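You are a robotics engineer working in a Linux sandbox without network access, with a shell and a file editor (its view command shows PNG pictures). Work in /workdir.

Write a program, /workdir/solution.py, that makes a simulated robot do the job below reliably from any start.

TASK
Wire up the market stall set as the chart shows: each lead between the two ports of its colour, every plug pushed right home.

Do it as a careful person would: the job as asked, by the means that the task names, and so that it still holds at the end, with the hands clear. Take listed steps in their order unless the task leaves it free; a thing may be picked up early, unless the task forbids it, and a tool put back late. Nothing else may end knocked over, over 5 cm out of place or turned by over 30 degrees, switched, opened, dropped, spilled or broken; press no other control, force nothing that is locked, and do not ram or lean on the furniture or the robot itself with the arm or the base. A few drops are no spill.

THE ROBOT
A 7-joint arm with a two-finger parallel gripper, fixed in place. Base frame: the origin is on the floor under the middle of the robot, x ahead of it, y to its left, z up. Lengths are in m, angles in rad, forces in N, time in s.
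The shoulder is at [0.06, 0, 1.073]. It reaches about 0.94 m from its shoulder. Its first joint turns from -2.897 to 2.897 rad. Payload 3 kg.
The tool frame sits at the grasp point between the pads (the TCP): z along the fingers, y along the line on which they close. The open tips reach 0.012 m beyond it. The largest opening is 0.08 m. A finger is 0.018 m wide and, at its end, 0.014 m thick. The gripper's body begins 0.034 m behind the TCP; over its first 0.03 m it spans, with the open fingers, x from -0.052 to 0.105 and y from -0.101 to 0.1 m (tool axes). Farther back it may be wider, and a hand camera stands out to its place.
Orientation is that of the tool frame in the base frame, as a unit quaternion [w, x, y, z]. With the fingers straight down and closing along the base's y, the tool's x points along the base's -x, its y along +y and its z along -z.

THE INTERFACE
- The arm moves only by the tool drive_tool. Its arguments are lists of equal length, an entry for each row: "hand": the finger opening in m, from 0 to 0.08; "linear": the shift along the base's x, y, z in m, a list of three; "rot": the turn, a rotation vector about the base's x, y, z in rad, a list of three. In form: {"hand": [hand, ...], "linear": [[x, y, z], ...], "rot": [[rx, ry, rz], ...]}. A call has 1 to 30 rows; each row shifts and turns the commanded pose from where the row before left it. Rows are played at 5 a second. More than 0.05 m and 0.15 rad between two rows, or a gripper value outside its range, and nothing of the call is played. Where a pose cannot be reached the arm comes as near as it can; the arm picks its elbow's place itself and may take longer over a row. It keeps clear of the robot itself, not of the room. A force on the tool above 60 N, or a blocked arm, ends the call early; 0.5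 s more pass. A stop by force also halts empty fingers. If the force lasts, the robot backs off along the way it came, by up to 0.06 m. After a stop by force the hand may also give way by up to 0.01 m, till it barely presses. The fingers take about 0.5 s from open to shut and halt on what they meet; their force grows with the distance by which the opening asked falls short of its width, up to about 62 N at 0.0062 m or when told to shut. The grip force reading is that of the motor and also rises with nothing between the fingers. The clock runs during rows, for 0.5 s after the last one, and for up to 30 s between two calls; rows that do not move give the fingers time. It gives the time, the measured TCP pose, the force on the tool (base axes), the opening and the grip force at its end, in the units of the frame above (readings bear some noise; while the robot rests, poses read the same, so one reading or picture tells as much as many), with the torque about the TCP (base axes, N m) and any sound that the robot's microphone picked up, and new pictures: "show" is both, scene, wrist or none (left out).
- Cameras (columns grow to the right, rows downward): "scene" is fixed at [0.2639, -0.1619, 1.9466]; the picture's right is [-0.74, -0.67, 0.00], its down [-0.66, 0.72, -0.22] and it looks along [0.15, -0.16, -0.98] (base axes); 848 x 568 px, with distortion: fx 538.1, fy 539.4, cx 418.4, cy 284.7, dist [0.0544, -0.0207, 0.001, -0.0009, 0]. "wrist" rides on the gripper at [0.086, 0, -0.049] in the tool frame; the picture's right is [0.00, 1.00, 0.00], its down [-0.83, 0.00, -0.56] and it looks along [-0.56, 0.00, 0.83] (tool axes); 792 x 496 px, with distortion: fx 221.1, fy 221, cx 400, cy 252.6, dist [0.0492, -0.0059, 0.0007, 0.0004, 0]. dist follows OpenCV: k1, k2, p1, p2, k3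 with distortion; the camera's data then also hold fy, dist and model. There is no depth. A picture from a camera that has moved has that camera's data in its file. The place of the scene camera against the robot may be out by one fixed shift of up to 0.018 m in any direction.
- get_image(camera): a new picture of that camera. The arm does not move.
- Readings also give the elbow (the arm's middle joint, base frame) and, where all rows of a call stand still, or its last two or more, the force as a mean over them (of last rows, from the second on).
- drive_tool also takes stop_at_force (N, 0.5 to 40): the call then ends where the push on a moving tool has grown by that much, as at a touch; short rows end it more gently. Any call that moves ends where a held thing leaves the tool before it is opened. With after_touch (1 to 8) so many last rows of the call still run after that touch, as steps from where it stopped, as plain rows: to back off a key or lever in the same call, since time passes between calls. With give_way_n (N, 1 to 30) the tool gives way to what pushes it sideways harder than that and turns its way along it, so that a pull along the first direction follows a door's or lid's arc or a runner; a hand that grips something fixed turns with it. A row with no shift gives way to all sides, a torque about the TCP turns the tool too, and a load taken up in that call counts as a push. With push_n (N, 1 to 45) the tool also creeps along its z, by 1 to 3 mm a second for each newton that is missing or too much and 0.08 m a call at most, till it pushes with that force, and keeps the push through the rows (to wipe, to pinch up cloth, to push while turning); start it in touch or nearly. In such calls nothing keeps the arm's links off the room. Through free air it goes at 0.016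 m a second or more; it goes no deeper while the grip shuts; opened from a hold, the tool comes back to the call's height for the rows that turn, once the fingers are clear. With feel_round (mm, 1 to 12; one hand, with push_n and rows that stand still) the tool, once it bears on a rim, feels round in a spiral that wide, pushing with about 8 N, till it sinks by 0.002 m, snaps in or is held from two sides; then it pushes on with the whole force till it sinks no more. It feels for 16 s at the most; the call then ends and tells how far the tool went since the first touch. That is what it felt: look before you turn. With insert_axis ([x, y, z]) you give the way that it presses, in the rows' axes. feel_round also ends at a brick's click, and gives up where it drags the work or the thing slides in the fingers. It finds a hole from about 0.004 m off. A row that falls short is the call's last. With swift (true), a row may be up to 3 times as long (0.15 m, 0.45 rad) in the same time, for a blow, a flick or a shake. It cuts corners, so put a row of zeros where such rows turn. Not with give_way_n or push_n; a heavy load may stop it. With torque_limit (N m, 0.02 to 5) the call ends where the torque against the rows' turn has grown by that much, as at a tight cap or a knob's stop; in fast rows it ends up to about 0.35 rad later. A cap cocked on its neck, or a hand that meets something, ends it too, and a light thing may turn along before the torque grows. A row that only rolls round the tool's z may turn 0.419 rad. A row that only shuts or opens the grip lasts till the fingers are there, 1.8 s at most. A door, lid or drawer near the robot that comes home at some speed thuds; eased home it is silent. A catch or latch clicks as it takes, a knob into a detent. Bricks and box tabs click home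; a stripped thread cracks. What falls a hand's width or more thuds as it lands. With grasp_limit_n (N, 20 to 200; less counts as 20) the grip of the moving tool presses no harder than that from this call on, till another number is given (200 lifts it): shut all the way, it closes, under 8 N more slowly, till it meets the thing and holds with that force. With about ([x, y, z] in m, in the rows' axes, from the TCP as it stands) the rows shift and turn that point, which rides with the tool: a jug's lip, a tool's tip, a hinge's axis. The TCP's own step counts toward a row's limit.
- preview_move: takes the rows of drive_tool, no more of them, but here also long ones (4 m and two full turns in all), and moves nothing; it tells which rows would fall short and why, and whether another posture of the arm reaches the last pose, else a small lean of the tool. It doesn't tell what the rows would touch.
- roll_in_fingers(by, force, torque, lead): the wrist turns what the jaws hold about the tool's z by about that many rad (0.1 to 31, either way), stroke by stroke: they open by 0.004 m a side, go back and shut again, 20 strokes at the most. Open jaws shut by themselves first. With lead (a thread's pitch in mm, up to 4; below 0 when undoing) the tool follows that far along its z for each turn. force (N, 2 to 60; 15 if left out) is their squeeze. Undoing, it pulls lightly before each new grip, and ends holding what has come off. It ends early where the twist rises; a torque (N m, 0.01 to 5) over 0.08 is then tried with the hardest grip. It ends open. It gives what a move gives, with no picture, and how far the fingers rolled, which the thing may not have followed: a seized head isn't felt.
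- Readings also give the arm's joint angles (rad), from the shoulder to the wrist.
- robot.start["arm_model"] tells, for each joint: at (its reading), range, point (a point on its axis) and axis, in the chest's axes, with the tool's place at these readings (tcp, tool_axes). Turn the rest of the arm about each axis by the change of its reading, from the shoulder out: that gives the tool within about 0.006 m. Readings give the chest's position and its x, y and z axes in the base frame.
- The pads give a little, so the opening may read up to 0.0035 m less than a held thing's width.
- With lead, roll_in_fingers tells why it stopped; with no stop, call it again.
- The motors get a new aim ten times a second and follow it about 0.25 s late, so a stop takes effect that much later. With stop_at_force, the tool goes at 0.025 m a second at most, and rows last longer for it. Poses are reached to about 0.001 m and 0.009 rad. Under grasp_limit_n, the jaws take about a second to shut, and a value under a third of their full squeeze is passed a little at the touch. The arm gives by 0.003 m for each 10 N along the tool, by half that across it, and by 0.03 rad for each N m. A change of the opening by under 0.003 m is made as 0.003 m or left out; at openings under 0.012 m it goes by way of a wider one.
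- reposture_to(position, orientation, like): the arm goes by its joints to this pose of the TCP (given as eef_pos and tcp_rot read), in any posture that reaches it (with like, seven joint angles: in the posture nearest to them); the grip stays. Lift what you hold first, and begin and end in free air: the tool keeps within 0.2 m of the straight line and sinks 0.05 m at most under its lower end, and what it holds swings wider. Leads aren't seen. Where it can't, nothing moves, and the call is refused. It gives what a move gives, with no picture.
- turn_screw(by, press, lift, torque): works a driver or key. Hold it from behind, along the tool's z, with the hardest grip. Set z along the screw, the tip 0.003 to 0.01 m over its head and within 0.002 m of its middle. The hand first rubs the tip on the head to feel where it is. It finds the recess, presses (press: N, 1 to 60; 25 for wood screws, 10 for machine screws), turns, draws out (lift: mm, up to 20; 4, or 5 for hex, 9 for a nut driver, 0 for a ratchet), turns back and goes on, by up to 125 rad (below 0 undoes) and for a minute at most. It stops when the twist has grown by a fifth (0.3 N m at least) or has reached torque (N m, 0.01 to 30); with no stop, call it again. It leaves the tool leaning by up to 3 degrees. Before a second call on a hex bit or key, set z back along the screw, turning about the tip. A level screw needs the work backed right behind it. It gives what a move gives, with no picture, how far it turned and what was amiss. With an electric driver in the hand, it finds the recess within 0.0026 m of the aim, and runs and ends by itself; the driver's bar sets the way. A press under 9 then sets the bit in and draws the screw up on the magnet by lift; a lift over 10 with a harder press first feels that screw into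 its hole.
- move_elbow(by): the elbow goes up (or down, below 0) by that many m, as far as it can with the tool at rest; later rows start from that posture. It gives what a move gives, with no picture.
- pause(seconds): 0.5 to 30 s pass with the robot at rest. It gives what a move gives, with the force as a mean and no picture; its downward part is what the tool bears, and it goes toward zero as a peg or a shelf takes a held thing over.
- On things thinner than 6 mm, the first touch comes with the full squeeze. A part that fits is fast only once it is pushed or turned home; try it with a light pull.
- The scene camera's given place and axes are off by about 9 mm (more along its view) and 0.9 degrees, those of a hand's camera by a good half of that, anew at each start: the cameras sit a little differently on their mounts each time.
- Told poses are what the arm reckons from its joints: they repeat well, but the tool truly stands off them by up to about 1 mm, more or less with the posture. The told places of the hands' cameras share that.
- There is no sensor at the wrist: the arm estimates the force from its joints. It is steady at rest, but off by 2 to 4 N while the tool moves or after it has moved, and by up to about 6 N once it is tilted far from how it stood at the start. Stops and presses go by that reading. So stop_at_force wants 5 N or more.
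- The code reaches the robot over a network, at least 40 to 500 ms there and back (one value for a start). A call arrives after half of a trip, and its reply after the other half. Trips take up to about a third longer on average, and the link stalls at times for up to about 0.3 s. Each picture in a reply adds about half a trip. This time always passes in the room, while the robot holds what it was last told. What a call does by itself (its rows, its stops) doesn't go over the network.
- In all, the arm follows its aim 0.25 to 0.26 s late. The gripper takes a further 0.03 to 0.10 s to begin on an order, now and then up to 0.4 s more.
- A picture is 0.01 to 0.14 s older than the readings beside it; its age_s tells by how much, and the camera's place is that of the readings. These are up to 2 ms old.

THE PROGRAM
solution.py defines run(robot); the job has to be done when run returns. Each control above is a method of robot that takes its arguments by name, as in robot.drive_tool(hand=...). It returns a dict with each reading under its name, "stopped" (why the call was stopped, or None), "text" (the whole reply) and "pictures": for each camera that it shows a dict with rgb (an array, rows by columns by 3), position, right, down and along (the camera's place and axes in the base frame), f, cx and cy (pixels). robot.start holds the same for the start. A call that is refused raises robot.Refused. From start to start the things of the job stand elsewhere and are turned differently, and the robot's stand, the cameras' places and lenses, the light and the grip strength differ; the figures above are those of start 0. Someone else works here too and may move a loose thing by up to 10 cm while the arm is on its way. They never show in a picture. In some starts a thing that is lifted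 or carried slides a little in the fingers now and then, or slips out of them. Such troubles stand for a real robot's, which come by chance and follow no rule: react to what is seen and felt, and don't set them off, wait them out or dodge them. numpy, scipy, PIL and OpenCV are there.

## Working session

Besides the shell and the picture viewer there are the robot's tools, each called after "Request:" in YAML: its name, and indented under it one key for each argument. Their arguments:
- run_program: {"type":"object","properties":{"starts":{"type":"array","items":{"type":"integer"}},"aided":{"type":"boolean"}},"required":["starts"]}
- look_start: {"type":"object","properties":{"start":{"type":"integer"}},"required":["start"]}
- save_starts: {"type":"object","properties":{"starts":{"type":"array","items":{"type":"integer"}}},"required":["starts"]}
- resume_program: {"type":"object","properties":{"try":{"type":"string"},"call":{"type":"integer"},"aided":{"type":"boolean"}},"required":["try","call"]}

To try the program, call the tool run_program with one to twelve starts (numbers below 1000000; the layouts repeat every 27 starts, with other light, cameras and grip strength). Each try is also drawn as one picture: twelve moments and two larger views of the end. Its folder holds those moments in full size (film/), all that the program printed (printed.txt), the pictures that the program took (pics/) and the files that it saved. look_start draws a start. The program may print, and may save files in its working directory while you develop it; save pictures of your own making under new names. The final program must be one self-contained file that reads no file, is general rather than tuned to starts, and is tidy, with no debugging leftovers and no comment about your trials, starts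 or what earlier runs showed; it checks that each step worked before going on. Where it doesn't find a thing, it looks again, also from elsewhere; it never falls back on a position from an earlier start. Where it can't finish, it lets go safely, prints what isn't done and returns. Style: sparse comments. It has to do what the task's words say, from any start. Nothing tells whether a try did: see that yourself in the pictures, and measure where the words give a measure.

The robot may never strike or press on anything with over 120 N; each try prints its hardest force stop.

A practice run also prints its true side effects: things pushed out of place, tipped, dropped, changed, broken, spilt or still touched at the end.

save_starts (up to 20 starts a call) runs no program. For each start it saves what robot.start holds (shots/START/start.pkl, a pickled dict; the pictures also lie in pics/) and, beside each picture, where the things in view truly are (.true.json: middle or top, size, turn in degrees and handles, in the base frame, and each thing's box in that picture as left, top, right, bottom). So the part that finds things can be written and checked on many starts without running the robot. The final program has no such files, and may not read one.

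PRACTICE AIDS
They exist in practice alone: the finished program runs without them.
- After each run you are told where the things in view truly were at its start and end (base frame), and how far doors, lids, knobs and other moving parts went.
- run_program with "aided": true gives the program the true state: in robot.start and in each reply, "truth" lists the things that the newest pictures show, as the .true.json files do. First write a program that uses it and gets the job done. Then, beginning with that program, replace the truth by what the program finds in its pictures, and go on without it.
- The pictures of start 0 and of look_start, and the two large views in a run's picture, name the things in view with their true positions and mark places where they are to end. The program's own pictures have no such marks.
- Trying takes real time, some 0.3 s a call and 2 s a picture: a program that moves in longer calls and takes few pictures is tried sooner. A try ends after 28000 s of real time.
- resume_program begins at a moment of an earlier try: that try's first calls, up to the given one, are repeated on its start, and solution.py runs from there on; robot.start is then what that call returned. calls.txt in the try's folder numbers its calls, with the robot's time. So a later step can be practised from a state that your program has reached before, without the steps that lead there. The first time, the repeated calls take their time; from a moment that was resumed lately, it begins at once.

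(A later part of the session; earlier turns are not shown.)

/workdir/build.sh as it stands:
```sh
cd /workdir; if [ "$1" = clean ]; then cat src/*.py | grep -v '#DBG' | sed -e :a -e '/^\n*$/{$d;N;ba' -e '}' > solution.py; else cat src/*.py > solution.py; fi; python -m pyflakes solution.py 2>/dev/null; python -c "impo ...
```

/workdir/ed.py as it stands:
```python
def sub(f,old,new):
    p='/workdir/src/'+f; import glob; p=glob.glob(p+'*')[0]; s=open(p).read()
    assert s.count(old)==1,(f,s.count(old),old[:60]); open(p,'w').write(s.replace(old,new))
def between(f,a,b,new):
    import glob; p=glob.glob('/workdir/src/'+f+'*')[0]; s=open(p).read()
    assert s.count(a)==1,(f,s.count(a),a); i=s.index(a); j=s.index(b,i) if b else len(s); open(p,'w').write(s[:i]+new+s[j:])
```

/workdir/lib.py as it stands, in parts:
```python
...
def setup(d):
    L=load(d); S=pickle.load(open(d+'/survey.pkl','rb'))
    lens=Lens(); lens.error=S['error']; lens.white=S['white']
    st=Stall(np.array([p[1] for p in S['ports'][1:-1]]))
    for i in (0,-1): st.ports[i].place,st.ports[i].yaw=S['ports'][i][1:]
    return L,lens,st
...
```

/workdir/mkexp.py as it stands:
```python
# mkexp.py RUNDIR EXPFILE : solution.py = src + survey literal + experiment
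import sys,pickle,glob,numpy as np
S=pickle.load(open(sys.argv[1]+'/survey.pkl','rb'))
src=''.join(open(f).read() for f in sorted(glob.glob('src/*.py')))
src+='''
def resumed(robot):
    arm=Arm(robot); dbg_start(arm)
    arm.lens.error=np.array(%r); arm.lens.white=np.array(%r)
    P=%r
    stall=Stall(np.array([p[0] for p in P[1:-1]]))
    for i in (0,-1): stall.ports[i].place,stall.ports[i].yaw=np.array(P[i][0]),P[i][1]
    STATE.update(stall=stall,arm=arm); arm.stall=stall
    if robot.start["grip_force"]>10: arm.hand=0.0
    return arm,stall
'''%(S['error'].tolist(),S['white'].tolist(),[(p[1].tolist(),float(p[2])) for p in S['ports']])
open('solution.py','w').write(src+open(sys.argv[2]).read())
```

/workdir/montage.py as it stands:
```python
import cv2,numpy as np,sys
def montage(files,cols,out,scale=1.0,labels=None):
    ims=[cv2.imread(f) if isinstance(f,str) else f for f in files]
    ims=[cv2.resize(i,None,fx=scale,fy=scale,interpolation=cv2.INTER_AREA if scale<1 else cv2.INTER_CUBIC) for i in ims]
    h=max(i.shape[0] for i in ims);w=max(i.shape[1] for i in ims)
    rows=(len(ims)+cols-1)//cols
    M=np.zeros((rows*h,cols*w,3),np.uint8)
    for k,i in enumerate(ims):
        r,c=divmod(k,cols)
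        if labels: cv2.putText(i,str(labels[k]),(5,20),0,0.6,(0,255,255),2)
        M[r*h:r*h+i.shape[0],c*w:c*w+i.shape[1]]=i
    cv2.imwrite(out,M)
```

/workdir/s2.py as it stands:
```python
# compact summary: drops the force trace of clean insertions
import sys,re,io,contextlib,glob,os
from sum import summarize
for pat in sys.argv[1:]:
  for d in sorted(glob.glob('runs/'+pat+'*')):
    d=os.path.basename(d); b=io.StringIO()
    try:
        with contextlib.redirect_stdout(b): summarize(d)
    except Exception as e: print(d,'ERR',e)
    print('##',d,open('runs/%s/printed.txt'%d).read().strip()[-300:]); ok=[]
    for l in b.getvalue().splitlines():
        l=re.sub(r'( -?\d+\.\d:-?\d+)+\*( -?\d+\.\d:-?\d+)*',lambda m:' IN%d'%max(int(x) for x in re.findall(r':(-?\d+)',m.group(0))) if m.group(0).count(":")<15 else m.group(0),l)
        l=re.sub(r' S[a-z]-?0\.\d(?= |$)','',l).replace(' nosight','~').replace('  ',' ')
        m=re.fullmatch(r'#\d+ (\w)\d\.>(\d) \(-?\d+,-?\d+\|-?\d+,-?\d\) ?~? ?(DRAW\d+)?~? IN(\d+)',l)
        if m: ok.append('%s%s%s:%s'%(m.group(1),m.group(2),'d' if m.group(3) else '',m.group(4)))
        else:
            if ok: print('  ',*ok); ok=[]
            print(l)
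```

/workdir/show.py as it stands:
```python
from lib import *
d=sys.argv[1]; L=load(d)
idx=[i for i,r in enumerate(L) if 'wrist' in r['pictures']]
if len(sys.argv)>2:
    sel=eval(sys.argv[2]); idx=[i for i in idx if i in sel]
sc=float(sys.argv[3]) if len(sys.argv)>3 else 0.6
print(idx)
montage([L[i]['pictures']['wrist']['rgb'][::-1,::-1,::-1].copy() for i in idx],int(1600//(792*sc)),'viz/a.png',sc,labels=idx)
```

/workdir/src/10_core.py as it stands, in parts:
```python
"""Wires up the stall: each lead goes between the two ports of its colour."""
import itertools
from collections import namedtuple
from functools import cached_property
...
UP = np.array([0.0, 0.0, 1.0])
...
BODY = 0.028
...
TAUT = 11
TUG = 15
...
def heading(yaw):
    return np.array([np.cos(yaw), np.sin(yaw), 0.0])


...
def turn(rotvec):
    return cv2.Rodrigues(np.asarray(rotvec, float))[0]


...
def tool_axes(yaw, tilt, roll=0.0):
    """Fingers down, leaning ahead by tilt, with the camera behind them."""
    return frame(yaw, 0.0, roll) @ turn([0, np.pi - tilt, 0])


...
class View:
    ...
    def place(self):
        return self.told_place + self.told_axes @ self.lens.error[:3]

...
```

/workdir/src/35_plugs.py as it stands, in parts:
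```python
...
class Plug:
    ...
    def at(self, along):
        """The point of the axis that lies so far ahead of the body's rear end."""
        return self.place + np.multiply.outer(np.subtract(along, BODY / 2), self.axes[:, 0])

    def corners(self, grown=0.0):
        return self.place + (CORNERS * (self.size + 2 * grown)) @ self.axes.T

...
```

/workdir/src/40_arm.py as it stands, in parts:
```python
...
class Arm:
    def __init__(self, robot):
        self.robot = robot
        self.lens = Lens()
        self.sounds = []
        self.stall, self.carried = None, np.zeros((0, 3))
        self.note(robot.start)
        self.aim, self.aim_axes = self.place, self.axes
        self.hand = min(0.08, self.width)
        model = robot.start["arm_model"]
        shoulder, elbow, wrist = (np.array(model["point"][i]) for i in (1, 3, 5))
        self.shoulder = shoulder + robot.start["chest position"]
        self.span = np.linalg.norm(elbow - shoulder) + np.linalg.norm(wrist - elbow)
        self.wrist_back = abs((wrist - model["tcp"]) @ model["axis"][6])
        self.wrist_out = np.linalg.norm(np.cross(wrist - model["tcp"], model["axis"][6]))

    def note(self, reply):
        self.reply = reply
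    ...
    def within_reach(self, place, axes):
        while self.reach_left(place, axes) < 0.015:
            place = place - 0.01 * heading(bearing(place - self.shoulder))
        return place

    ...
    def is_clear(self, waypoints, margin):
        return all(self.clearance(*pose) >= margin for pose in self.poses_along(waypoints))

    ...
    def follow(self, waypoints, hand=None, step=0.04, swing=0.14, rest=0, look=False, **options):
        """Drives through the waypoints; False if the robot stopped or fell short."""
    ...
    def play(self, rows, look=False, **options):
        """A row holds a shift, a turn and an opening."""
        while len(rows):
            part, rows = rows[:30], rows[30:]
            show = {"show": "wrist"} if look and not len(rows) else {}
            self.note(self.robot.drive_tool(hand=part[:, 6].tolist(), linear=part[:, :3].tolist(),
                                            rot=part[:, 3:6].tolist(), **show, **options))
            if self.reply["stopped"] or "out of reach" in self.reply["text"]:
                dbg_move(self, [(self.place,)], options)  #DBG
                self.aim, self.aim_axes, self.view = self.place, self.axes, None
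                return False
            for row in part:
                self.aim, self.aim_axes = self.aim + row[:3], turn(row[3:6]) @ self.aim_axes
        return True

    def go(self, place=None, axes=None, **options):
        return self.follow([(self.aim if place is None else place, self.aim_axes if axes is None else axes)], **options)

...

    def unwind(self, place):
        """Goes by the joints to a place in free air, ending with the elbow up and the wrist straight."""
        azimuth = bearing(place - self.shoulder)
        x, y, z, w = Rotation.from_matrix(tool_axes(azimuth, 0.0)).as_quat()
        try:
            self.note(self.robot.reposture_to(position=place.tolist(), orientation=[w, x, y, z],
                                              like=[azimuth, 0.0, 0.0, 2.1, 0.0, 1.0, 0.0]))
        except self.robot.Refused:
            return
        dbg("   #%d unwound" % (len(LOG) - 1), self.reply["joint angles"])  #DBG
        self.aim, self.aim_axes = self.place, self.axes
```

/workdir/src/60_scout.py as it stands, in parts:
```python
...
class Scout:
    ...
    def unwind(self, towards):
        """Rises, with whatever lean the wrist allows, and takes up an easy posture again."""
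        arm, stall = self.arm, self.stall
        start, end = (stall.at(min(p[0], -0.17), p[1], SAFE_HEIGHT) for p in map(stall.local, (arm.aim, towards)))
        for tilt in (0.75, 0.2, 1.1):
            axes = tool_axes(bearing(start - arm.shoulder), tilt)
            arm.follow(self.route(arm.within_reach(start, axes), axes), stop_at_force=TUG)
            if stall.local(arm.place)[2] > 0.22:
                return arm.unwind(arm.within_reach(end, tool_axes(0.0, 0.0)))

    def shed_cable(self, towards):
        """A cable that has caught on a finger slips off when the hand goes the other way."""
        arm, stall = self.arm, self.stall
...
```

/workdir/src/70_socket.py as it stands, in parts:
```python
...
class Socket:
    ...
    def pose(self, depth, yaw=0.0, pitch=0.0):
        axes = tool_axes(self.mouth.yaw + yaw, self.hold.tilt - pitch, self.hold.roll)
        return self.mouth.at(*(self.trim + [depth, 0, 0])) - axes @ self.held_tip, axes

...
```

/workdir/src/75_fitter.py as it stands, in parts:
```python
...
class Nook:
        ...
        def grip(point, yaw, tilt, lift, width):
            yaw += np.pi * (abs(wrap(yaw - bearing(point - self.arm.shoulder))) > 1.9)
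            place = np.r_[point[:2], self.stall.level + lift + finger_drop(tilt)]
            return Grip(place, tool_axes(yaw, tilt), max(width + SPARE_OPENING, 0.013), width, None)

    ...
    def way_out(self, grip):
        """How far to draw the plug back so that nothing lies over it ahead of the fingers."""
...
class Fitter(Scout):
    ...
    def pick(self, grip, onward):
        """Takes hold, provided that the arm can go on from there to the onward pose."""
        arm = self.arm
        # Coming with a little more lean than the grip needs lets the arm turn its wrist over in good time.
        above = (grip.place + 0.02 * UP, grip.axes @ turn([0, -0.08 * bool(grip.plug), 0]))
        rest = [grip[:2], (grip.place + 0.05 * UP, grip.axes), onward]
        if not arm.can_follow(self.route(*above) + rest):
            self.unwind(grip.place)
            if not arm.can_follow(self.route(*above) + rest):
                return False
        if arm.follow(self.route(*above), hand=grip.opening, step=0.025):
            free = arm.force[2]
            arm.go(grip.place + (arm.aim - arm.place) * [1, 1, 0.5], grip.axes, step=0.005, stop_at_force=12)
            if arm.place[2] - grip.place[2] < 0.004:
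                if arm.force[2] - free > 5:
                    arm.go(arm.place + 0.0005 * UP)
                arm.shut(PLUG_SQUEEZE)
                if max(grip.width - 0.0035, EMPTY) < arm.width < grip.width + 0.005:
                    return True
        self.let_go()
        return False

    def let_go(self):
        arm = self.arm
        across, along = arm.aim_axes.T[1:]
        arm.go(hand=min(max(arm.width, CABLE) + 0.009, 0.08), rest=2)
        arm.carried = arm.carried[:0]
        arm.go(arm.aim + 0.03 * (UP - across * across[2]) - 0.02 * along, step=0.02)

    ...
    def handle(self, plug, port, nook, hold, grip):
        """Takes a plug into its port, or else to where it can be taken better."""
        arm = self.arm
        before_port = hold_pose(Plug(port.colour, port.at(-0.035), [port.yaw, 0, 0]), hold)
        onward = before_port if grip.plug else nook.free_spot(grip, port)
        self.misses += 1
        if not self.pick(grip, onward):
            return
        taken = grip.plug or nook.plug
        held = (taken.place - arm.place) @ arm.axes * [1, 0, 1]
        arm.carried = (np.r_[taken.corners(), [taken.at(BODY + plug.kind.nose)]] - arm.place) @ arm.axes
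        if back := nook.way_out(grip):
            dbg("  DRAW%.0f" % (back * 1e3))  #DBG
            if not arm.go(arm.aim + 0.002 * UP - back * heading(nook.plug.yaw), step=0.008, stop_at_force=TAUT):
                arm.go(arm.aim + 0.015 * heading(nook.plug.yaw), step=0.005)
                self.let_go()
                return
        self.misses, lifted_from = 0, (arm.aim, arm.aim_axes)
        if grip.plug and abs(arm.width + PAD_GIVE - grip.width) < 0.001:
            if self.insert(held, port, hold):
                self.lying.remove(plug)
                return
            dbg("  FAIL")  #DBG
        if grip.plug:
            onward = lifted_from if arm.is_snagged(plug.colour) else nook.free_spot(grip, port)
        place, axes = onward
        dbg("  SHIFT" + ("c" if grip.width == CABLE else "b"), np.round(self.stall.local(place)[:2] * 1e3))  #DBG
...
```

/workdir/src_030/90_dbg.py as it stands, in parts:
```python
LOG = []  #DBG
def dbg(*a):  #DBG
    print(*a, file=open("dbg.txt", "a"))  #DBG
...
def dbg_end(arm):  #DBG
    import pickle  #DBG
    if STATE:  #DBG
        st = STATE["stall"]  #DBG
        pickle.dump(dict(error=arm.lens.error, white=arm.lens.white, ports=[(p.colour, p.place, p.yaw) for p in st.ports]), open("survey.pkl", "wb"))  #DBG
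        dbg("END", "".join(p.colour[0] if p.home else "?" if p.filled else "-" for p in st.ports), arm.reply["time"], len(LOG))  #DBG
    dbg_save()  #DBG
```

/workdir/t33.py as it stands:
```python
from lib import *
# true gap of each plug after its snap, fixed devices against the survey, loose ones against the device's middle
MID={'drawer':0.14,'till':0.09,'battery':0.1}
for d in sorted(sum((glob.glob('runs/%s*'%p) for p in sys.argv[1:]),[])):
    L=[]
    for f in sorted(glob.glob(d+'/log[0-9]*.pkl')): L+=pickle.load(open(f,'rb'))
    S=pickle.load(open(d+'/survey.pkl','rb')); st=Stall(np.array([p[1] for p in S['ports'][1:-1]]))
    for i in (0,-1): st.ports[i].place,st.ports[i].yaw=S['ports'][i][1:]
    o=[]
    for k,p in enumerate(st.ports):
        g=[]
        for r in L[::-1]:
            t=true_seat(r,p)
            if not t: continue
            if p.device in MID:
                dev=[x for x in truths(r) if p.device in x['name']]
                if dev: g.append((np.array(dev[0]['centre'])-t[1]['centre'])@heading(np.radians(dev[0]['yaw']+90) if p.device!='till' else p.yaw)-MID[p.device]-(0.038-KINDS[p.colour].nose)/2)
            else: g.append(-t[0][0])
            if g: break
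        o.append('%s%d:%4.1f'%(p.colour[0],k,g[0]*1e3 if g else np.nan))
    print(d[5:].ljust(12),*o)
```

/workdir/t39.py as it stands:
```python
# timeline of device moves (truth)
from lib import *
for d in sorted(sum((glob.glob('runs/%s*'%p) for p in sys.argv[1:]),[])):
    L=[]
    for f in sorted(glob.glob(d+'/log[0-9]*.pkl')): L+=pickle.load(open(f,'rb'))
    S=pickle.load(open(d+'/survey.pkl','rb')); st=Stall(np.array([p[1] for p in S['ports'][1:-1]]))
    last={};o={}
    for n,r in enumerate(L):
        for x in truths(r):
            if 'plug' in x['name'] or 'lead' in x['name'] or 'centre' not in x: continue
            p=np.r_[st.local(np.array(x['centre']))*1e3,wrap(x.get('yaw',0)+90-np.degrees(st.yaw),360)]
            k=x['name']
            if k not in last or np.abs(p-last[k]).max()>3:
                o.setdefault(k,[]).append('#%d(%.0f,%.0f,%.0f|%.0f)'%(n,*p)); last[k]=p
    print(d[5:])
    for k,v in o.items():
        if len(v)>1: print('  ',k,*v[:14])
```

```bash
cd /workdir; python s2.py 049 | cut -c1-500; python t33.py 049; python t39.py 049 | cut -c1-400
```

```text
## 049_start1012 plug is home in the till's blue port.
Not done: no plug is home in the till's green port.
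Not done: no plug is home in the till's yellow port.
Not done: no plug is home in the modem's yellow port.
Not done: no plug is home in the modem's red port.
Not done: no plug is home in the battery's red port.
   r8:35
#42 r0.>9 (-98,-347|-16,1) ~~~ L IN15
#64 g0.>6 (-93,25|-13,3) D100/Dkk4 IN29
   g4:17
#109 y0.>5 (-187,-6|-5,7) D563/c4 DRAW66 SHIFTc [-142.  -7.]
#119 y1.>5 (-100,-6|-4,5) ~ h(2.6 m0.7) IN15
#142 y0.>7 (-165,-61|-39,-1 m0.8) D98/c4 DRAW90 !REACH@147
#151 y1.>7 (-175,-38|-31,-1) D186/c4 DRAW71 !REACH@156
#160 y2.>7 (-170,-50|-42,-1 m0.8) D114/c23 DRAW89 !REACH@165
#169 y3.>7 (-185,-7|-20,0) D183/b14 touch
#175 y4.>7 (-181,-18|-35,-2 m0.8) D179/b120 SHIFTb [-102. -118.]
#184 y5.>7 (-99,-115|-28,5) D48/c8 DRAW90 SHIFTc [-256. -186.] !REACH@190 !REACH@193
#194 y6 !REACH@194 !REACH@195 !REACH@196 !REACH@197 !REACH@198 !REACH@199 !REACH@200 !REACH@201 !REACH@202.>7 !REACH@204 !REACH@205 !REACH@206 !REACH@207 !REACH@208 !REACH@209 !REACH@210 !REACH@211 !REACH@212 (-170,-59|150,-2 m0.6) b210/c147 noprev !REACH@214 !REACH@215 !REACH@216 noprev
#217 y7 !REACH@217 !REACH@218 !REACH@219 !REACH@220 !REACH@221 !REACH@222 !REACH@223 !REACH@224 !REACH@225.>7 !REACH@227 !REACH@228 !REACH@229 !REACH@230 !REACH@231 !REACH@232 !REACH@233 !REACH@234 !REACH@235 (-170,-59|150,-2 m0.6) b212/b169 noprev !REACH@237 !REACH@238 !REACH@239 noprev
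#240 b0 !REACH@240 !REACH@241 !REACH@242 !REACH@243 !REACH@244 !REACH@245 !REACH@246 !REACH@247 !REACH@248.>3 !REACH@250 !REACH@251 !REACH@252 !REACH@253 !REACH@254 !REACH@255 !REACH@256 !REACH@257 !REACH@258 !REACH@260 !REACH@261 !REACH@262 !REACH@263 !REACH@264 !REACH@265 !REACH@266 !REACH@267 !REACH@268
#270 b1 !REACH@270 !REACH@271 !REACH@272 !REACH@273 !REACH@274 !REACH@275 !REACH@276 !REACH@277 !REACH@278.>3 !REACH@280 !REACH@281 !REACH@282 !REACH@283 !REACH@284 !REACH@285 !REACH@286 !REACH@287 !REACH@288 !REACH@290 !REACH@291 !REACH@292 !REACH@293 !REACH@294 !REACH@295 !REACH@296 !REACH@297 !REACH@298 (-94,209|-12,0 m0.0) noprev !REACH@300 !REACH@301 !REACH@302 noprev
#303 b2 !REACH@303 !REACH@304 !REACH@305 !REACH@306 !REACH@307 !REACH@308 !REACH@309 !REACH@310 !REACH@311.>3 !REACH@313 !REACH@314 !REACH@315 !REACH@316 !REACH@317 !REACH@318 !REACH@319 !REACH@320 !REACH@321 !REACH@323 !REACH@324 !REACH@325 !REACH@326 !REACH@327 !REACH@328 !REACH@329 !REACH@330 !REACH@331
#333 b3 !REACH@333 !REACH@334 !REACH@335 !REACH@336 !REACH@337 !REACH@338 !REACH@339 !REACH@340 !REACH@341.>2 !REACH@343 !REACH@344 !REACH@345 !REACH@346 !REACH@347 !REACH@348 !REACH@349 !REACH@350 !REACH@351 !REACH@353 !REACH@354 !REACH@355 !REACH@356 !REACH@357 !REACH@358 !REACH@359 !REACH@360 !REACH@361 (-88,295|-14,0 m0.0) noprev !REACH@363 !REACH@364 !REACH@365 noprev
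#366 b4 !REACH@366 !REACH@367 !REACH@368 !REACH@369 !REACH@370 !REACH@371 !REACH@372 !REACH@373 !REACH@374.>2 !REACH@376 !REACH@377 !REACH@378 !REACH@379 !REACH@380 !REACH@381 !REACH@382 !REACH@383 !REACH@384 !REACH@386 !REACH@387 !REACH@388 !REACH@389 !REACH@390 !REACH@391 !REACH@392 !REACH@393 !REACH@394
#396 b5 !REACH@396 !REACH@397 !REACH@398 !REACH@399 !REACH@400 !REACH@401 !REACH@402 !REACH@403 !REACH@404.>2 !REACH@406 !REACH@407 !REACH@408 !REACH@409 !REACH@410 !REACH@411 !REACH@412 !REACH@413 !REACH@414 !REACH@416 !REACH@417 !REACH@418 !REACH@419 !REACH@420 !REACH@421 !REACH@422 !REACH@423 !REACH@424 (-88,295|-14,0 m0.0) noprev !REACH@426 !REACH@427 !REACH@428 noprev
#429 b6 !REACH@429 !REACH@430 !REACH@431 !REACH@432 !REACH@433 !REACH@434 !REACH@435 !REACH@436 !REACH@437.>3 !REACH@439 !REACH@440 !REACH@441 !REACH@442 !REACH@443 !REACH@444 !REACH@445 !REACH@446 !REACH@447 !REACH@449 !REACH@450 !REACH@451 !REACH@452 !REACH@453 !REACH@454 !REACH@455 !REACH@456 !REACH@457
#459 b7 !REACH@459 !REACH@460 !REACH@461 !REACH@462 !REACH@463 !REACH@464 !REACH@465 !REACH@466 !REACH@467.>3 !REACH@469 !REACH@470 !REACH@471 !REACH@472 !REACH@473 !REACH@474 !REACH@475 !REACH@476 !REACH@477 !REACH@479 !REACH@480 !REACH@481 !REACH@482 !REACH@483 !REACH@484 !REACH@485 !REACH@486 !REACH@487 (-94,209|-12,0 m0.0) noprev !REACH@489 !REACH@490 !REACH@491 noprev
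#492 o0 !REACH@492 !REACH@493 !REACH@494 !REACH@495 !REACH@496 !REACH@497 !REACH@498 !REACH@499 !REACH@500.>0 !REACH@502 !REACH@503 !REACH@504 !REACH@505 !REACH@506 !REACH@507 !REACH@508 !REACH@509 !REACH@510 !REACH@512 !REACH@513 !REACH@514 !REACH@515 !REACH@516 !REACH@517 !REACH@518 !REACH@519 !REACH@520
#522 o1 !REACH@522 !REACH@523 !REACH@524 !REACH@525 !REACH@526 !REACH@527 !REACH@528 !REACH@529 !REACH@530.>0 !REACH@532 !REACH@533 !REACH@534 !REACH@535 !REACH@536 !REACH@537 !REACH@538 !REACH@539 !REACH@540 !REACH@542 !REACH@543 !REACH@544 !REACH@545 !REACH@546 !REACH@547 !REACH@548 !REACH@549 !REACH@550 (-133,454|14,0 m0.0) noprev !REACH@552 !REACH@553 !REACH@554 noprev
#555 o2 !REACH@555 !REACH@556 !REACH@557 !REACH@558 !REACH@559 !REACH@560 !REACH@561 !REACH@562 !REACH@563.>0 !REACH@565 !REACH@566 !REACH@567 !REACH@568 !REACH@569 !REACH@570 !REACH@571 !REACH@572 !REACH@573 !REACH@575 !REACH@576 !REACH@577 !REACH@578 !REACH@579 !REACH@580 !REACH@581 !REACH@582 !REACH@583
#585 o3 !REACH@585 !REACH@586 !REACH@587 !REACH@588 !REACH@589 !REACH@590 !REACH@591 !REACH@592 !REACH@593.>1 !REACH@595 !REACH@596 !REACH@597 !REACH@598 !REACH@599 !REACH@600 !REACH@601 !REACH@602 !REACH@603 !REACH@605 !REACH@606 !REACH@607 !REACH@608 !REACH@609 !REACH@610 !REACH@611 !REACH@612 !REACH@613 (-123,376|17,0 m0.0) noprev !REACH@615 !REACH@616 !REACH@617 noprev
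#618 o4 !REACH@618 !REACH@619 !REACH@620 !REACH@621 !REACH@622 !REACH@623 !REACH@624 !REACH@625 !REACH@626.>1 !REACH@628 !REACH@629 !REACH@630 !REACH@631 !REACH@632 !REACH@633 !REACH@634 !REACH@635 !REACH@636 !REACH@638 !REACH@639 !REACH@640 !REACH@641 !REACH@642 !REACH@643 !REACH@644 !REACH@645 !REACH@646
#648 o5 !REACH@648 !REACH@649 !REACH@650 !REACH@651 !REACH@652 !REACH@653 !REACH@654 !REACH@655 !REACH@656.>1 !REACH@658 !REACH@659 !REACH@660 !REACH@661 !REACH@662 !REACH@663 !REACH@664 !REACH@665 !REACH@666 !REACH@668 !REACH@669 !REACH@670 !REACH@671 !REACH@672 !REACH@673 !REACH@674 !REACH@675 !REACH@676 (-123,376|17,0 m0.0) noprev !REACH@678 !REACH@679 !REACH@680 noprev
#681 o6 !REACH@681 !REACH@682 !REACH@683 !REACH@684 !REACH@685 !REACH@686 !REACH@687 !REACH@688 !REACH@689.>0 !REACH@691 !REACH@692 !REACH@693 !REACH@694 !REACH@695 !REACH@696 !REACH@697 !REACH@698 !REACH@699 !REACH@701 !REACH@702 !REACH@703 !REACH@704 !REACH@705 !REACH@706 !REACH@707 !REACH@708 !REACH@709
#711 o7 !REACH@711 !REACH@712 !REACH@713 !REACH@714 !REACH@715 !REACH@716 !REACH@717 !REACH@718 !REACH@719.>0 !REACH@721 !REACH@722 !REACH@723 !REACH@724 !REACH@725 !REACH@726 !REACH@727 !REACH@728 !REACH@729 !REACH@731 !REACH@732 !REACH@733 !REACH@734 !REACH@735 !REACH@736 !REACH@737 !REACH@738 !REACH@739 (-133,454|14,0 m0.0) noprev !REACH@741 !REACH@742 !REACH@743 noprev
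#744 i0 !REACH@744 !REACH@745 !REACH@746 !REACH@747 !REACH@748 !REACH@749 !REACH@750 !REACH@751 !REACH@752 !REACH@754 !REACH@755 !REACH@756 !REACH@757 !REACH@758 !REACH@759 !REACH@760 !REACH@761 !REACH@762 !REACH@764 !REACH@765 !REACH@766 !REACH@767 !REACH@768 !REACH@769 !REACH@770 !REACH@771 !REACH@772 !REACH@774 !REACH@775 !REACH@776 !REACH@777 !REACH@778 !REACH@779 !REACH@780 !REACH@781 !REACH@782 !REACH@784 !REACH@785 !REACH@786 !REACH@787 !REACH@788 !REACH@789 !REACH@790 !REACH@791 !REACH@7
## 049_start1022 
   b3:17 b2:23 o0:19 o1:22 r9:16 r8:25 y5:16 y7:21 g4:12
#210 g0.>6 (-76,23|28,3 m0.8) D206/c4 DRAW90 SHIFTc [-211. -63.]
   g6:24
#240 i0 END oobbgygyrr 650.2 247
049_start1012 o0: nan o1: nan b2: nan b3: nan g4: 0.2 y5: 1.1 g6: 0.1 y7: nan r8: 0.6 r9: 0.6
049_start1022 o0: 0.6 o1:-0.5 b2:-0.0 b3: 1.3 g4: 1.3 y5: 0.3 g6: 0.3 y7: 0.3 r8:-0.1 r9: 0.8
049_start1012
049_start1022
```

```bash
cd /workdir && python - <<'E'
s=open('s2.py').read()
s=s.replace("        l=re.sub(r' S[a-z]","        l=re.sub(r'( !REACH@\\d+){3,}',lambda m:' !REACHx%d'%m.group(0).count('@'),l)\n        l=re.sub(r' S[a-z]").replace("for l in b.getvalue().splitlines():","for l in b.getvalue().splitlines()[:24]:")
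open('s2.py','w').write(s)
from lib import *
L,lens,st=setup('runs/049_start1012')
print(L[0]['arm_model']['range'])
for n in (143,146,147,148,150,156,165,189,190,191,193,194,195,196,197):
    r=L[n]; print(n,r['eef_pos'],r['joint angles'],r['text'][r['text'].find('out of reach')-30:][:260].replace('\n',' | ') if 'out of reach' in r['text'] and n in(147,190,194,195) else '')
E
python show.py runs/049_start1012 "[142,143,160,184,185,203]" 0.66
```

```text
[[-2.86234, 2.86234], [-1.72788, 1.72788], [-2.86234, 2.86234], [0.10472, 3.03687], [-2.86234, 2.86234], [-0.57596, 3.12414], [-3.64774, 2.07694]]
143 [0.4796, 0.0893, 0.8258] [1.876, -0.922, -1.796, 2.546, -1.503, 0.972, 1.948] 
146 [0.4345, 0.1331, 0.7618] [2.594, -0.504, -2.457, 2.573, -1.222, 0.374, 2.063] 
147 [0.4083, 0.1581, 0.7639] [2.852, -0.412, -2.623, 2.634, -1.089, 0.271, 2.066] bow: [0.2562, -0.016, 1.3341] | out of reach, approached as far as the arm can: row 6 (row 6: joint 1, 7 at its end (1 is at the shoulder); short by 0.009 m and 0.0 rad) | joints allow a turn about the tool's z of: [0.0, -5.76] | chest position: [0.0, -0.0001, 1.073
148 [0.4189, 0.1484, 0.7635] [2.742, -0.443, -2.552, 2.611, -1.131, 0.311, 2.056] 
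150 [0.4187, 0.1487, 0.8139] [2.461, -0.29, -2.218, 2.697, -0.834, 0.368, 1.822] 
156 [0.4166, 0.1555, 0.7621] [2.845, -0.426, -2.63, 2.615, -1.093, 0.272, 2.066] 
165 [0.4057, 0.1752, 0.7648] [2.859, -0.426, -2.587, 2.62, -1.107, 0.291, 2.072] 
189 [0.3697, 0.143, 0.7626] [1.719, -1.723, -1.916, 2.745, -1.991, 1.606, 2.077] 
190 [0.3695, 0.1422, 0.7923] [1.712, -1.716, -1.824, 2.773, -1.902, 1.641, 2.073] bow: [0.183, -0.2949, 1.0072] | out of reach, approached as far as the arm can: row 2 (row 2: joint 2, 7 at its end (1 is at the shoulder); short by 0.01 m and 0.017 rad) | joints allow a turn about the tool's z of: [0.0, -5.76] | chest position: [0.0, -0.0001, 1.07
191 [0.361, 0.1243, 0.7629] [1.686, -1.566, -1.922, 2.782, -1.944, 1.468, 2.072] 
193 [0.36, 0.1248, 0.7974] [1.663, -1.555, -1.808, 2.815, -1.836, 1.504, 2.072] 
194 [0.3602, 0.1247, 0.7973] [1.665, -1.555, -1.808, 2.815, -1.836, 1.504, 2.072] elbow: [0.169, -0.307, 1.059] | out of reach, approached as far as the arm can: row 1 (row 1: the arm would meet the robot's body; short by 0.026 m and 0.0 rad) | joints allow a turn about the tool's z of: [0.0, -5.76] | chest position: [0.0, -0.0001, 1.0731] | chest 
195 [0.3601, 0.1247, 0.7974] [1.665, -1.555, -1.808, 2.815, -1.836, 1.504, 2.072] elbow: [0.169, -0.307, 1.059] | out of reach, approached as far as the arm can: row 1 (row 1: the arm would meet the robot's body; short by 0.026 m and 0.0 rad) | joints allow a turn about the tool's z of: [0.0, -5.76] | chest position: [0.0, -0.0001, 1.0731] | chest 
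196 [0.3601, 0.1247, 0.7974] [1.665, -1.555, -1.808, 2.815, -1.836, 1.504, 2.072] 
197 [0.3601, 0.1247, 0.7974] [1.665, -1.555, -1.808, 2.815, -1.836, 1.504, 2.072] 
[142, 143, 160, 184, 185, 203]
```

View /workdir/viz/a.png

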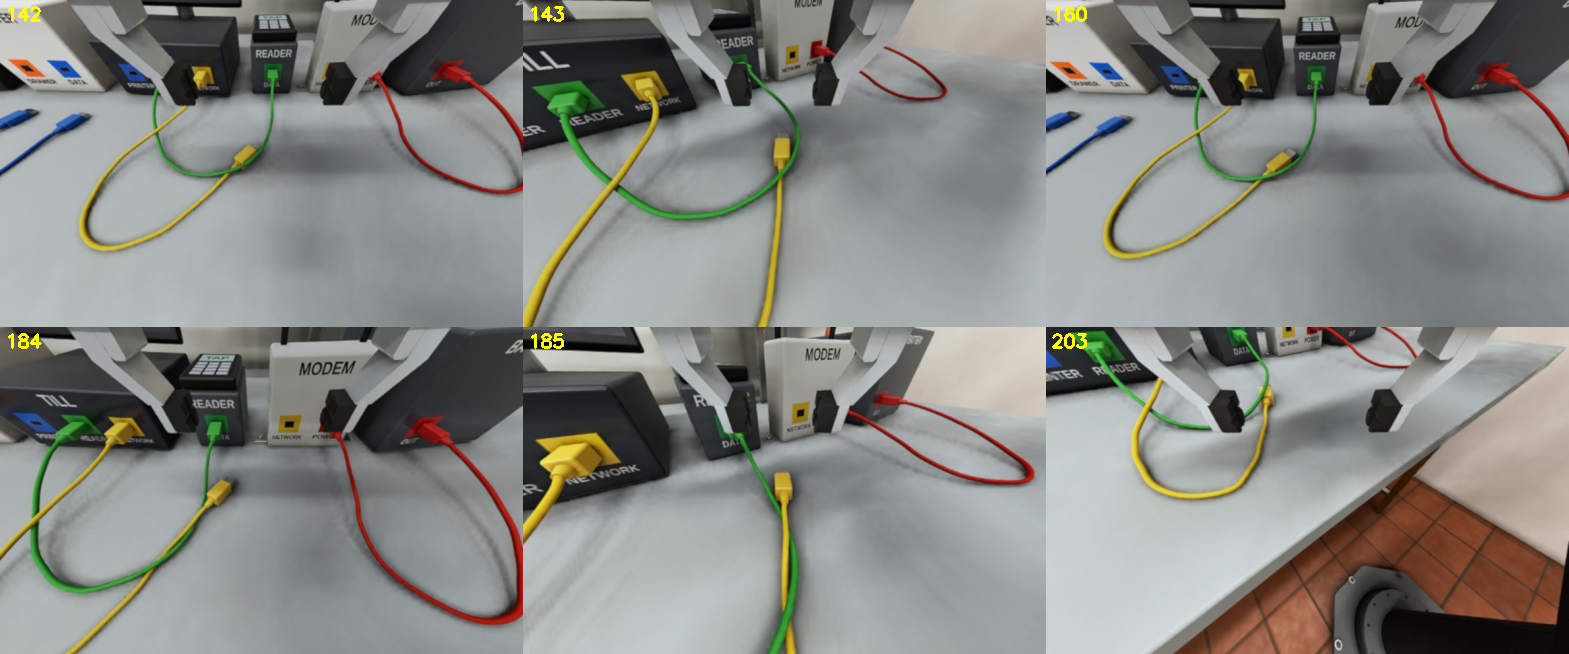

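```bash
cd /workdir && grep "#193 " runs/049_start1012/dbg.txt | cut -c1-30; grep -n " 5[0-9][0-9]\.[0-9] s" runs/049_start1012/calls.txt | awk -v t=$(grep "#193 " runs/049_start1012/dbg.txt | sed 's/.*t=\([0-9.]*\).*/\1/') '$2==t'; cat > exp11.py <<'E'
def run(robot):
    arm,stall=resumed(robot); f=Fitter(arm,stall)
    def rep(s): print(s,arm.reply["eef_pos"],arm.reply["joint angles"],arm.reply["elbow"],[l[:200] for l in arm.reply["text"].splitlines() if "reach" in l or "elbow" in l[6:]])
    try:
        print({k:v for k,v in robot.start.items() if "joints allow" in k})
        try: arm.note(robot.move_elbow(by=0.3)); rep("elbow")
        except robot.Refused as e: print(e)
        arm.go(axes=arm.aim_axes@turn([0,0,-1.0])); rep("roll")
        try: arm.note(robot.move_elbow(by=0.3)); rep("elbow")
        except robot.Refused as e: print(e)
        f.unwind(arm.place); rep("unw")
    finally: dbg_end(arm)
E
python mkexp.py runs/049_start1012 exp11.py
```

```text
   #193 t=558.0 [0.36   0.1248
205:205 558.0 s drive_tool
```

Request:
resume_program:
  try: "049_start1012"
  call: 205

```text
start 1012: the program ran to its end; ended at 579 s after 6 calls; force stops 0; side effects: none; picture: runs/050_start1012/film.png
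truly, at the start (base frame, m): orange lead middle [0.451, 0.531, 0.752]; orange plug middle [0.567, 0.59, 0.756], turned -81.0 degrees; orange plug middle [0.57, 0.512, 0.756], turned -78.0 degrees; blue lead middle [0.477, 0.42, 0.752]; blue plug middle [0.597, 0.427, 0.753], turned -108.0 degrees; blue plug middle [0.582, 0.343, 0.753], turned -107.0 degrees; green lead middle [0.469, 0.229, 0.752]; green plug middle [0.595, 0.242, 0.753], turned -107.0 degrees; green plug middle [0.569, 0.16, 0.753], turned -107.0 degrees; yellow lead middle [0.342, 0.126, 0.75]; yellow plug middle [0.45, 0.193, 0.756], turned -78.0 degrees; yellow plug middle [0.468, 0.109, 0.756], turned -78.0 degrees; red lead middle [0.446, -0.12, 0.751]; red plug middle [0.572, -0.133, 0.754], turned -116.0 degrees; red plug middle [0.534, -0.21, 0.754], turned -116.0 degrees
truly, at the end (base frame, m): orange lead middle [0.451, 0.531, 0.752]; orange plug middle [0.567, 0.59, 0.756], turned -81.0 degrees; orange plug middle [0.57, 0.512, 0.756], turned -78.0 degrees; blue lead middle [0.477, 0.42, 0.752]; blue plug middle [0.597, 0.427, 0.753], turned -108.0 degrees; blue plug middle [0.582, 0.343, 0.753], turned -107.0 degrees; green lead middle [0.528, 0.127, 0.767]; green plug middle [0.643, 0.208, 0.788], turned -96.0 degrees; green plug middle [0.637, 0.029, 0.787], turned -98.0 degrees; yellow lead middle [0.475, 0.175, 0.76]; yellow plug middle [0.637, 0.148, 0.788], turned -95.0 degrees; yellow plug middle [0.481, 0.061, 0.756], turned -144.0 degrees; red lead middle [0.498, -0.185, 0.767]; red plug middle [0.624, -0.137, 0.788], turned -95.0 degrees; red plug middle [0.6, -0.251, 0.788], turned -86.0 degrees
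{"joints allow a turn about the tool's z of": [0.0, -5.76]}
elbow [0.3601, 0.1246, 0.7971] [1.665, -1.555, -1.808, 2.815, -1.836, 1.504, 2.072] [0.1691, -0.3069, 1.0591] ['out of reach, approached as far as the arm can: row 1']
roll [0.3605, 0.1247, 0.7972] [1.709, -1.386, -1.796, 2.806, -1.77, 1.347, 1.103] [0.183, -0.2999, 1.113] []
elbow [0.3602, 0.1252, 0.7972] [2.361, -0.26, -2.217, 2.836, -1.154, 0.267, 0.984] [0.1979, -0.044, 1.3658] ['out of reach, approached as far as the arm can: row 1']
unw [0.3603, 0.1252, 1.068] [0.386, -0.716, 0.01, 2.731, 0.005, 1.126, -0.005] [-0.0751, -0.054, 1.3661] []
```

```bash
cd /workdir && python - <<'E'
from ed import *
sub('40','''    def unwind(self, place):''','''    def ease(self):
        """Frees a cramped arm where it stands: the last joint turns off its stop and the elbow goes up."""
        roll = np.clip(self.mid_roll - self.reply["joint angles"][6], -1.0, 1.0)
        rolled = [(self.aim, self.aim_axes @ turn([0, 0, roll]))]
        if self.is_clear(rolled, 0.01):
            self.follow(rolled, stop_at_force=TUG)
        with contextlib.suppress(self.robot.Refused):
            self.note(self.robot.move_elbow(by=0.3))
            self.aim, self.aim_axes = self.place, self.axes
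        dbg("  EASE")  #DBG

    def unwind(self, place):''')
sub('40','''        try:
            self.note(self.robot.reposture_to(position=place.tolist(), orientation=[w, x, y, z],
                                              like=[azimuth, 0.0, 0.0, 2.1, 0.0, 1.0, 0.0]))
        except self.robot.Refused:
            return
        dbg("   #%d unwound" % (len(LOG) - 1), self.reply["joint angles"])  #DBG
        self.aim, self.aim_axes = self.place, self.axes
''','''        with contextlib.suppress(self.robot.Refused):
            self.note(self.robot.reposture_to(position=place.tolist(), orientation=[w, x, y, z],
                                              like=[azimuth, 0.0, 0.0, 2.1, 0.0, 1.0, 0.0]))
            dbg("   #%d unwound" % (len(LOG) - 1), self.reply["joint angles"])  #DBG
            self.aim, self.aim_axes = self.place, self.axes
''')
sub('40','''        self.wrist_out = np.linalg.norm(np.cross(wrist - model["tcp"], model["axis"][6]))
''','''        self.wrist_out = np.linalg.norm(np.cross(wrist - model["tcp"], model["axis"][6]))
        self.mid_roll = np.mean(model["range"][6])
''')
sub('10','import itertools\n','import contextlib\nimport itertools\n')
sub('60','''                return arm.unwind(arm.within_reach(end, tool_axes(0.0, 0.0)))
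''','''                arm.unwind(arm.within_reach(end, tool_axes(0.0, 0.0)))
                return
            arm.ease()
''')
sub('75','''go on from there to the onward pose.''','''go on from there through the onward poses.''')
sub('75','''        rest = [grip[:2], (grip.place + 0.05 * UP, grip.axes), onward]
''','''        rest = [grip[:2], *onward]
''')
between('75','''        self.misses += 1
        if not self.pick(grip, onward):''','''        if grip.plug and abs(arm.width''','''        draw = -nook.way_out(grip) * heading(nook.plug.yaw)
        self.misses += 1
        if not self.pick(grip, [(grip.place + draw + rise * UP, grip.axes) for rise in (0.002, 0.06)] + [onward]):
            return
        taken = grip.plug or nook.plug
        held = (taken.place - arm.place) @ arm.axes * [1, 0, 1]
        arm.carried = (np.r_[taken.corners(), [taken.at(BODY + plug.kind.nose)]] - arm.place) @ arm.axes
        if draw.any(): dbg("  DRAW%.0f" % (np.linalg.norm(draw) * 1e3))  #DBG
        if draw.any() and not arm.go(arm.aim + draw + 0.002 * UP, step=0.008, stop_at_force=TAUT) and arm.held_back:
            arm.go(arm.aim + 0.015 * heading(nook.plug.yaw), step=0.005)
            self.let_go()
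            return
        self.misses, lifted_from = 0, (arm.aim, arm.aim_axes)
''')
E
sh build.sh; python lint.py | grep -v "unused local"
```

```text
2020 solution.py
undefined set()
unused set()
unread attrs {'grown', 'score', 'off'}
long lines 0
```

Request:
run_program:
  starts: [1012]
  aided: true

```text
start 1012: the program ran to its end; ended at 783 s after 290 calls; force stops 0; side effects: none; picture: runs/051_start1012/film.png
truly, at the start (base frame, m): orange lead middle [0.451, 0.531, 0.752]; orange plug middle [0.567, 0.59, 0.756], turned -81.0 degrees; orange plug middle [0.57, 0.512, 0.756], turned -78.0 degrees; blue lead middle [0.477, 0.42, 0.752]; blue plug middle [0.597, 0.427, 0.753], turned -108.0 degrees; blue plug middle [0.582, 0.343, 0.753], turned -107.0 degrees; green lead middle [0.469, 0.229, 0.752]; green plug middle [0.595, 0.242, 0.753], turned -107.0 degrees; green plug middle [0.569, 0.16, 0.753], turned -107.0 degrees; yellow lead middle [0.342, 0.126, 0.75]; yellow plug middle [0.45, 0.193, 0.756], turned -78.0 degrees; yellow plug middle [0.468, 0.109, 0.756], turned -78.0 degrees; red lead middle [0.446, -0.12, 0.751]; red plug middle [0.572, -0.133, 0.754], turned -116.0 degrees; red plug middle [0.534, -0.21, 0.754], turned -116.0 degrees
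truly, at the end (base frame, m): orange lead middle [0.565, 0.491, 0.768]; orange plug middle [0.68, 0.583, 0.788], turned -91.0 degrees; orange plug middle [0.673, 0.441, 0.788], turned -94.0 degrees; blue lead middle [0.548, 0.355, 0.767]; blue plug middle [0.666, 0.381, 0.788], turned -95.0 degrees; blue plug middle [0.65, 0.268, 0.788], turned -97.0 degrees; green lead middle [0.529, 0.124, 0.767]; green plug middle [0.643, 0.208, 0.788], turned -96.0 degrees; green plug middle [0.637, 0.028, 0.788], turned -97.0 degrees; yellow lead middle [0.527, 0.045, 0.767]; yellow plug middle [0.638, 0.148, 0.788], turned -96.0 degrees; yellow plug middle [0.631, -0.078, 0.788], turned -95.0 degrees; red lead middle [0.498, -0.185, 0.767]; red plug middle [0.624, -0.137, 0.788], turned -95.0 degrees; red plug middle [0.6, -0.251, 0.788], turned -85.0 degrees; battery pack middle [0.717, -0.282, 0.832], turned -86.0 degrees
```

```bash
cd /workdir; python s2.py 051 | cut -c1-500; python t33.py 051; python t39.py 051 | cut -c1-400
```

```text
## 051_start1012 
   r8:36
#43 r0.>9 (-98,-347|-16,1) ~~~ L IN12
#65 g0.>6 (-93,26|-13,2) D100/Dkk4 IN26
   g4:18
#107 y0.>5 (-187,-9|-7,8) D607/c4 touch DRAW69 SHIFTc [-167. -10.] touch
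   y5:11
#137 y0.>7 (-175,-66|-46,1) D62/c4 noprev UNW DRAW81 SHIFTc [-210. -166.]
   y7:29 b3:16
#191 b0.>2 (-63,306|-2,2) 0.3:2 1.4:4 1.7:7 2.3:8 3.2:10 3.9:16 5.5:18 8.1:19* 8.1:29 8.2:29 8.2:32 8.3:32 8.2:30 8.0:31 8.1:30
#217 o0.>1 (-60,321|32,2) Dk4/Dk4~ 1.8:-0 3.0:2 3.4:3 4.9:6 6.5:10 6.5:17 6.5:22 6.6:30 6.6:32 6.6:34 10.1:22 10.7:27 13.4:20* 13.3:32 13.3:32 13.6:32 13.2:32 13.4:33 13.5:33
   o0:16
#271 i0 END oobbgygyrr 782.6 278
051_start1012 o0: 0.2 o1:-0.0 b2: 0.0 b3: 0.5 g4: 0.2 y5:-0.1 g6: 0.2 y7:-0.0 r8: 1.6 r9: 0.6
051_start1012
```

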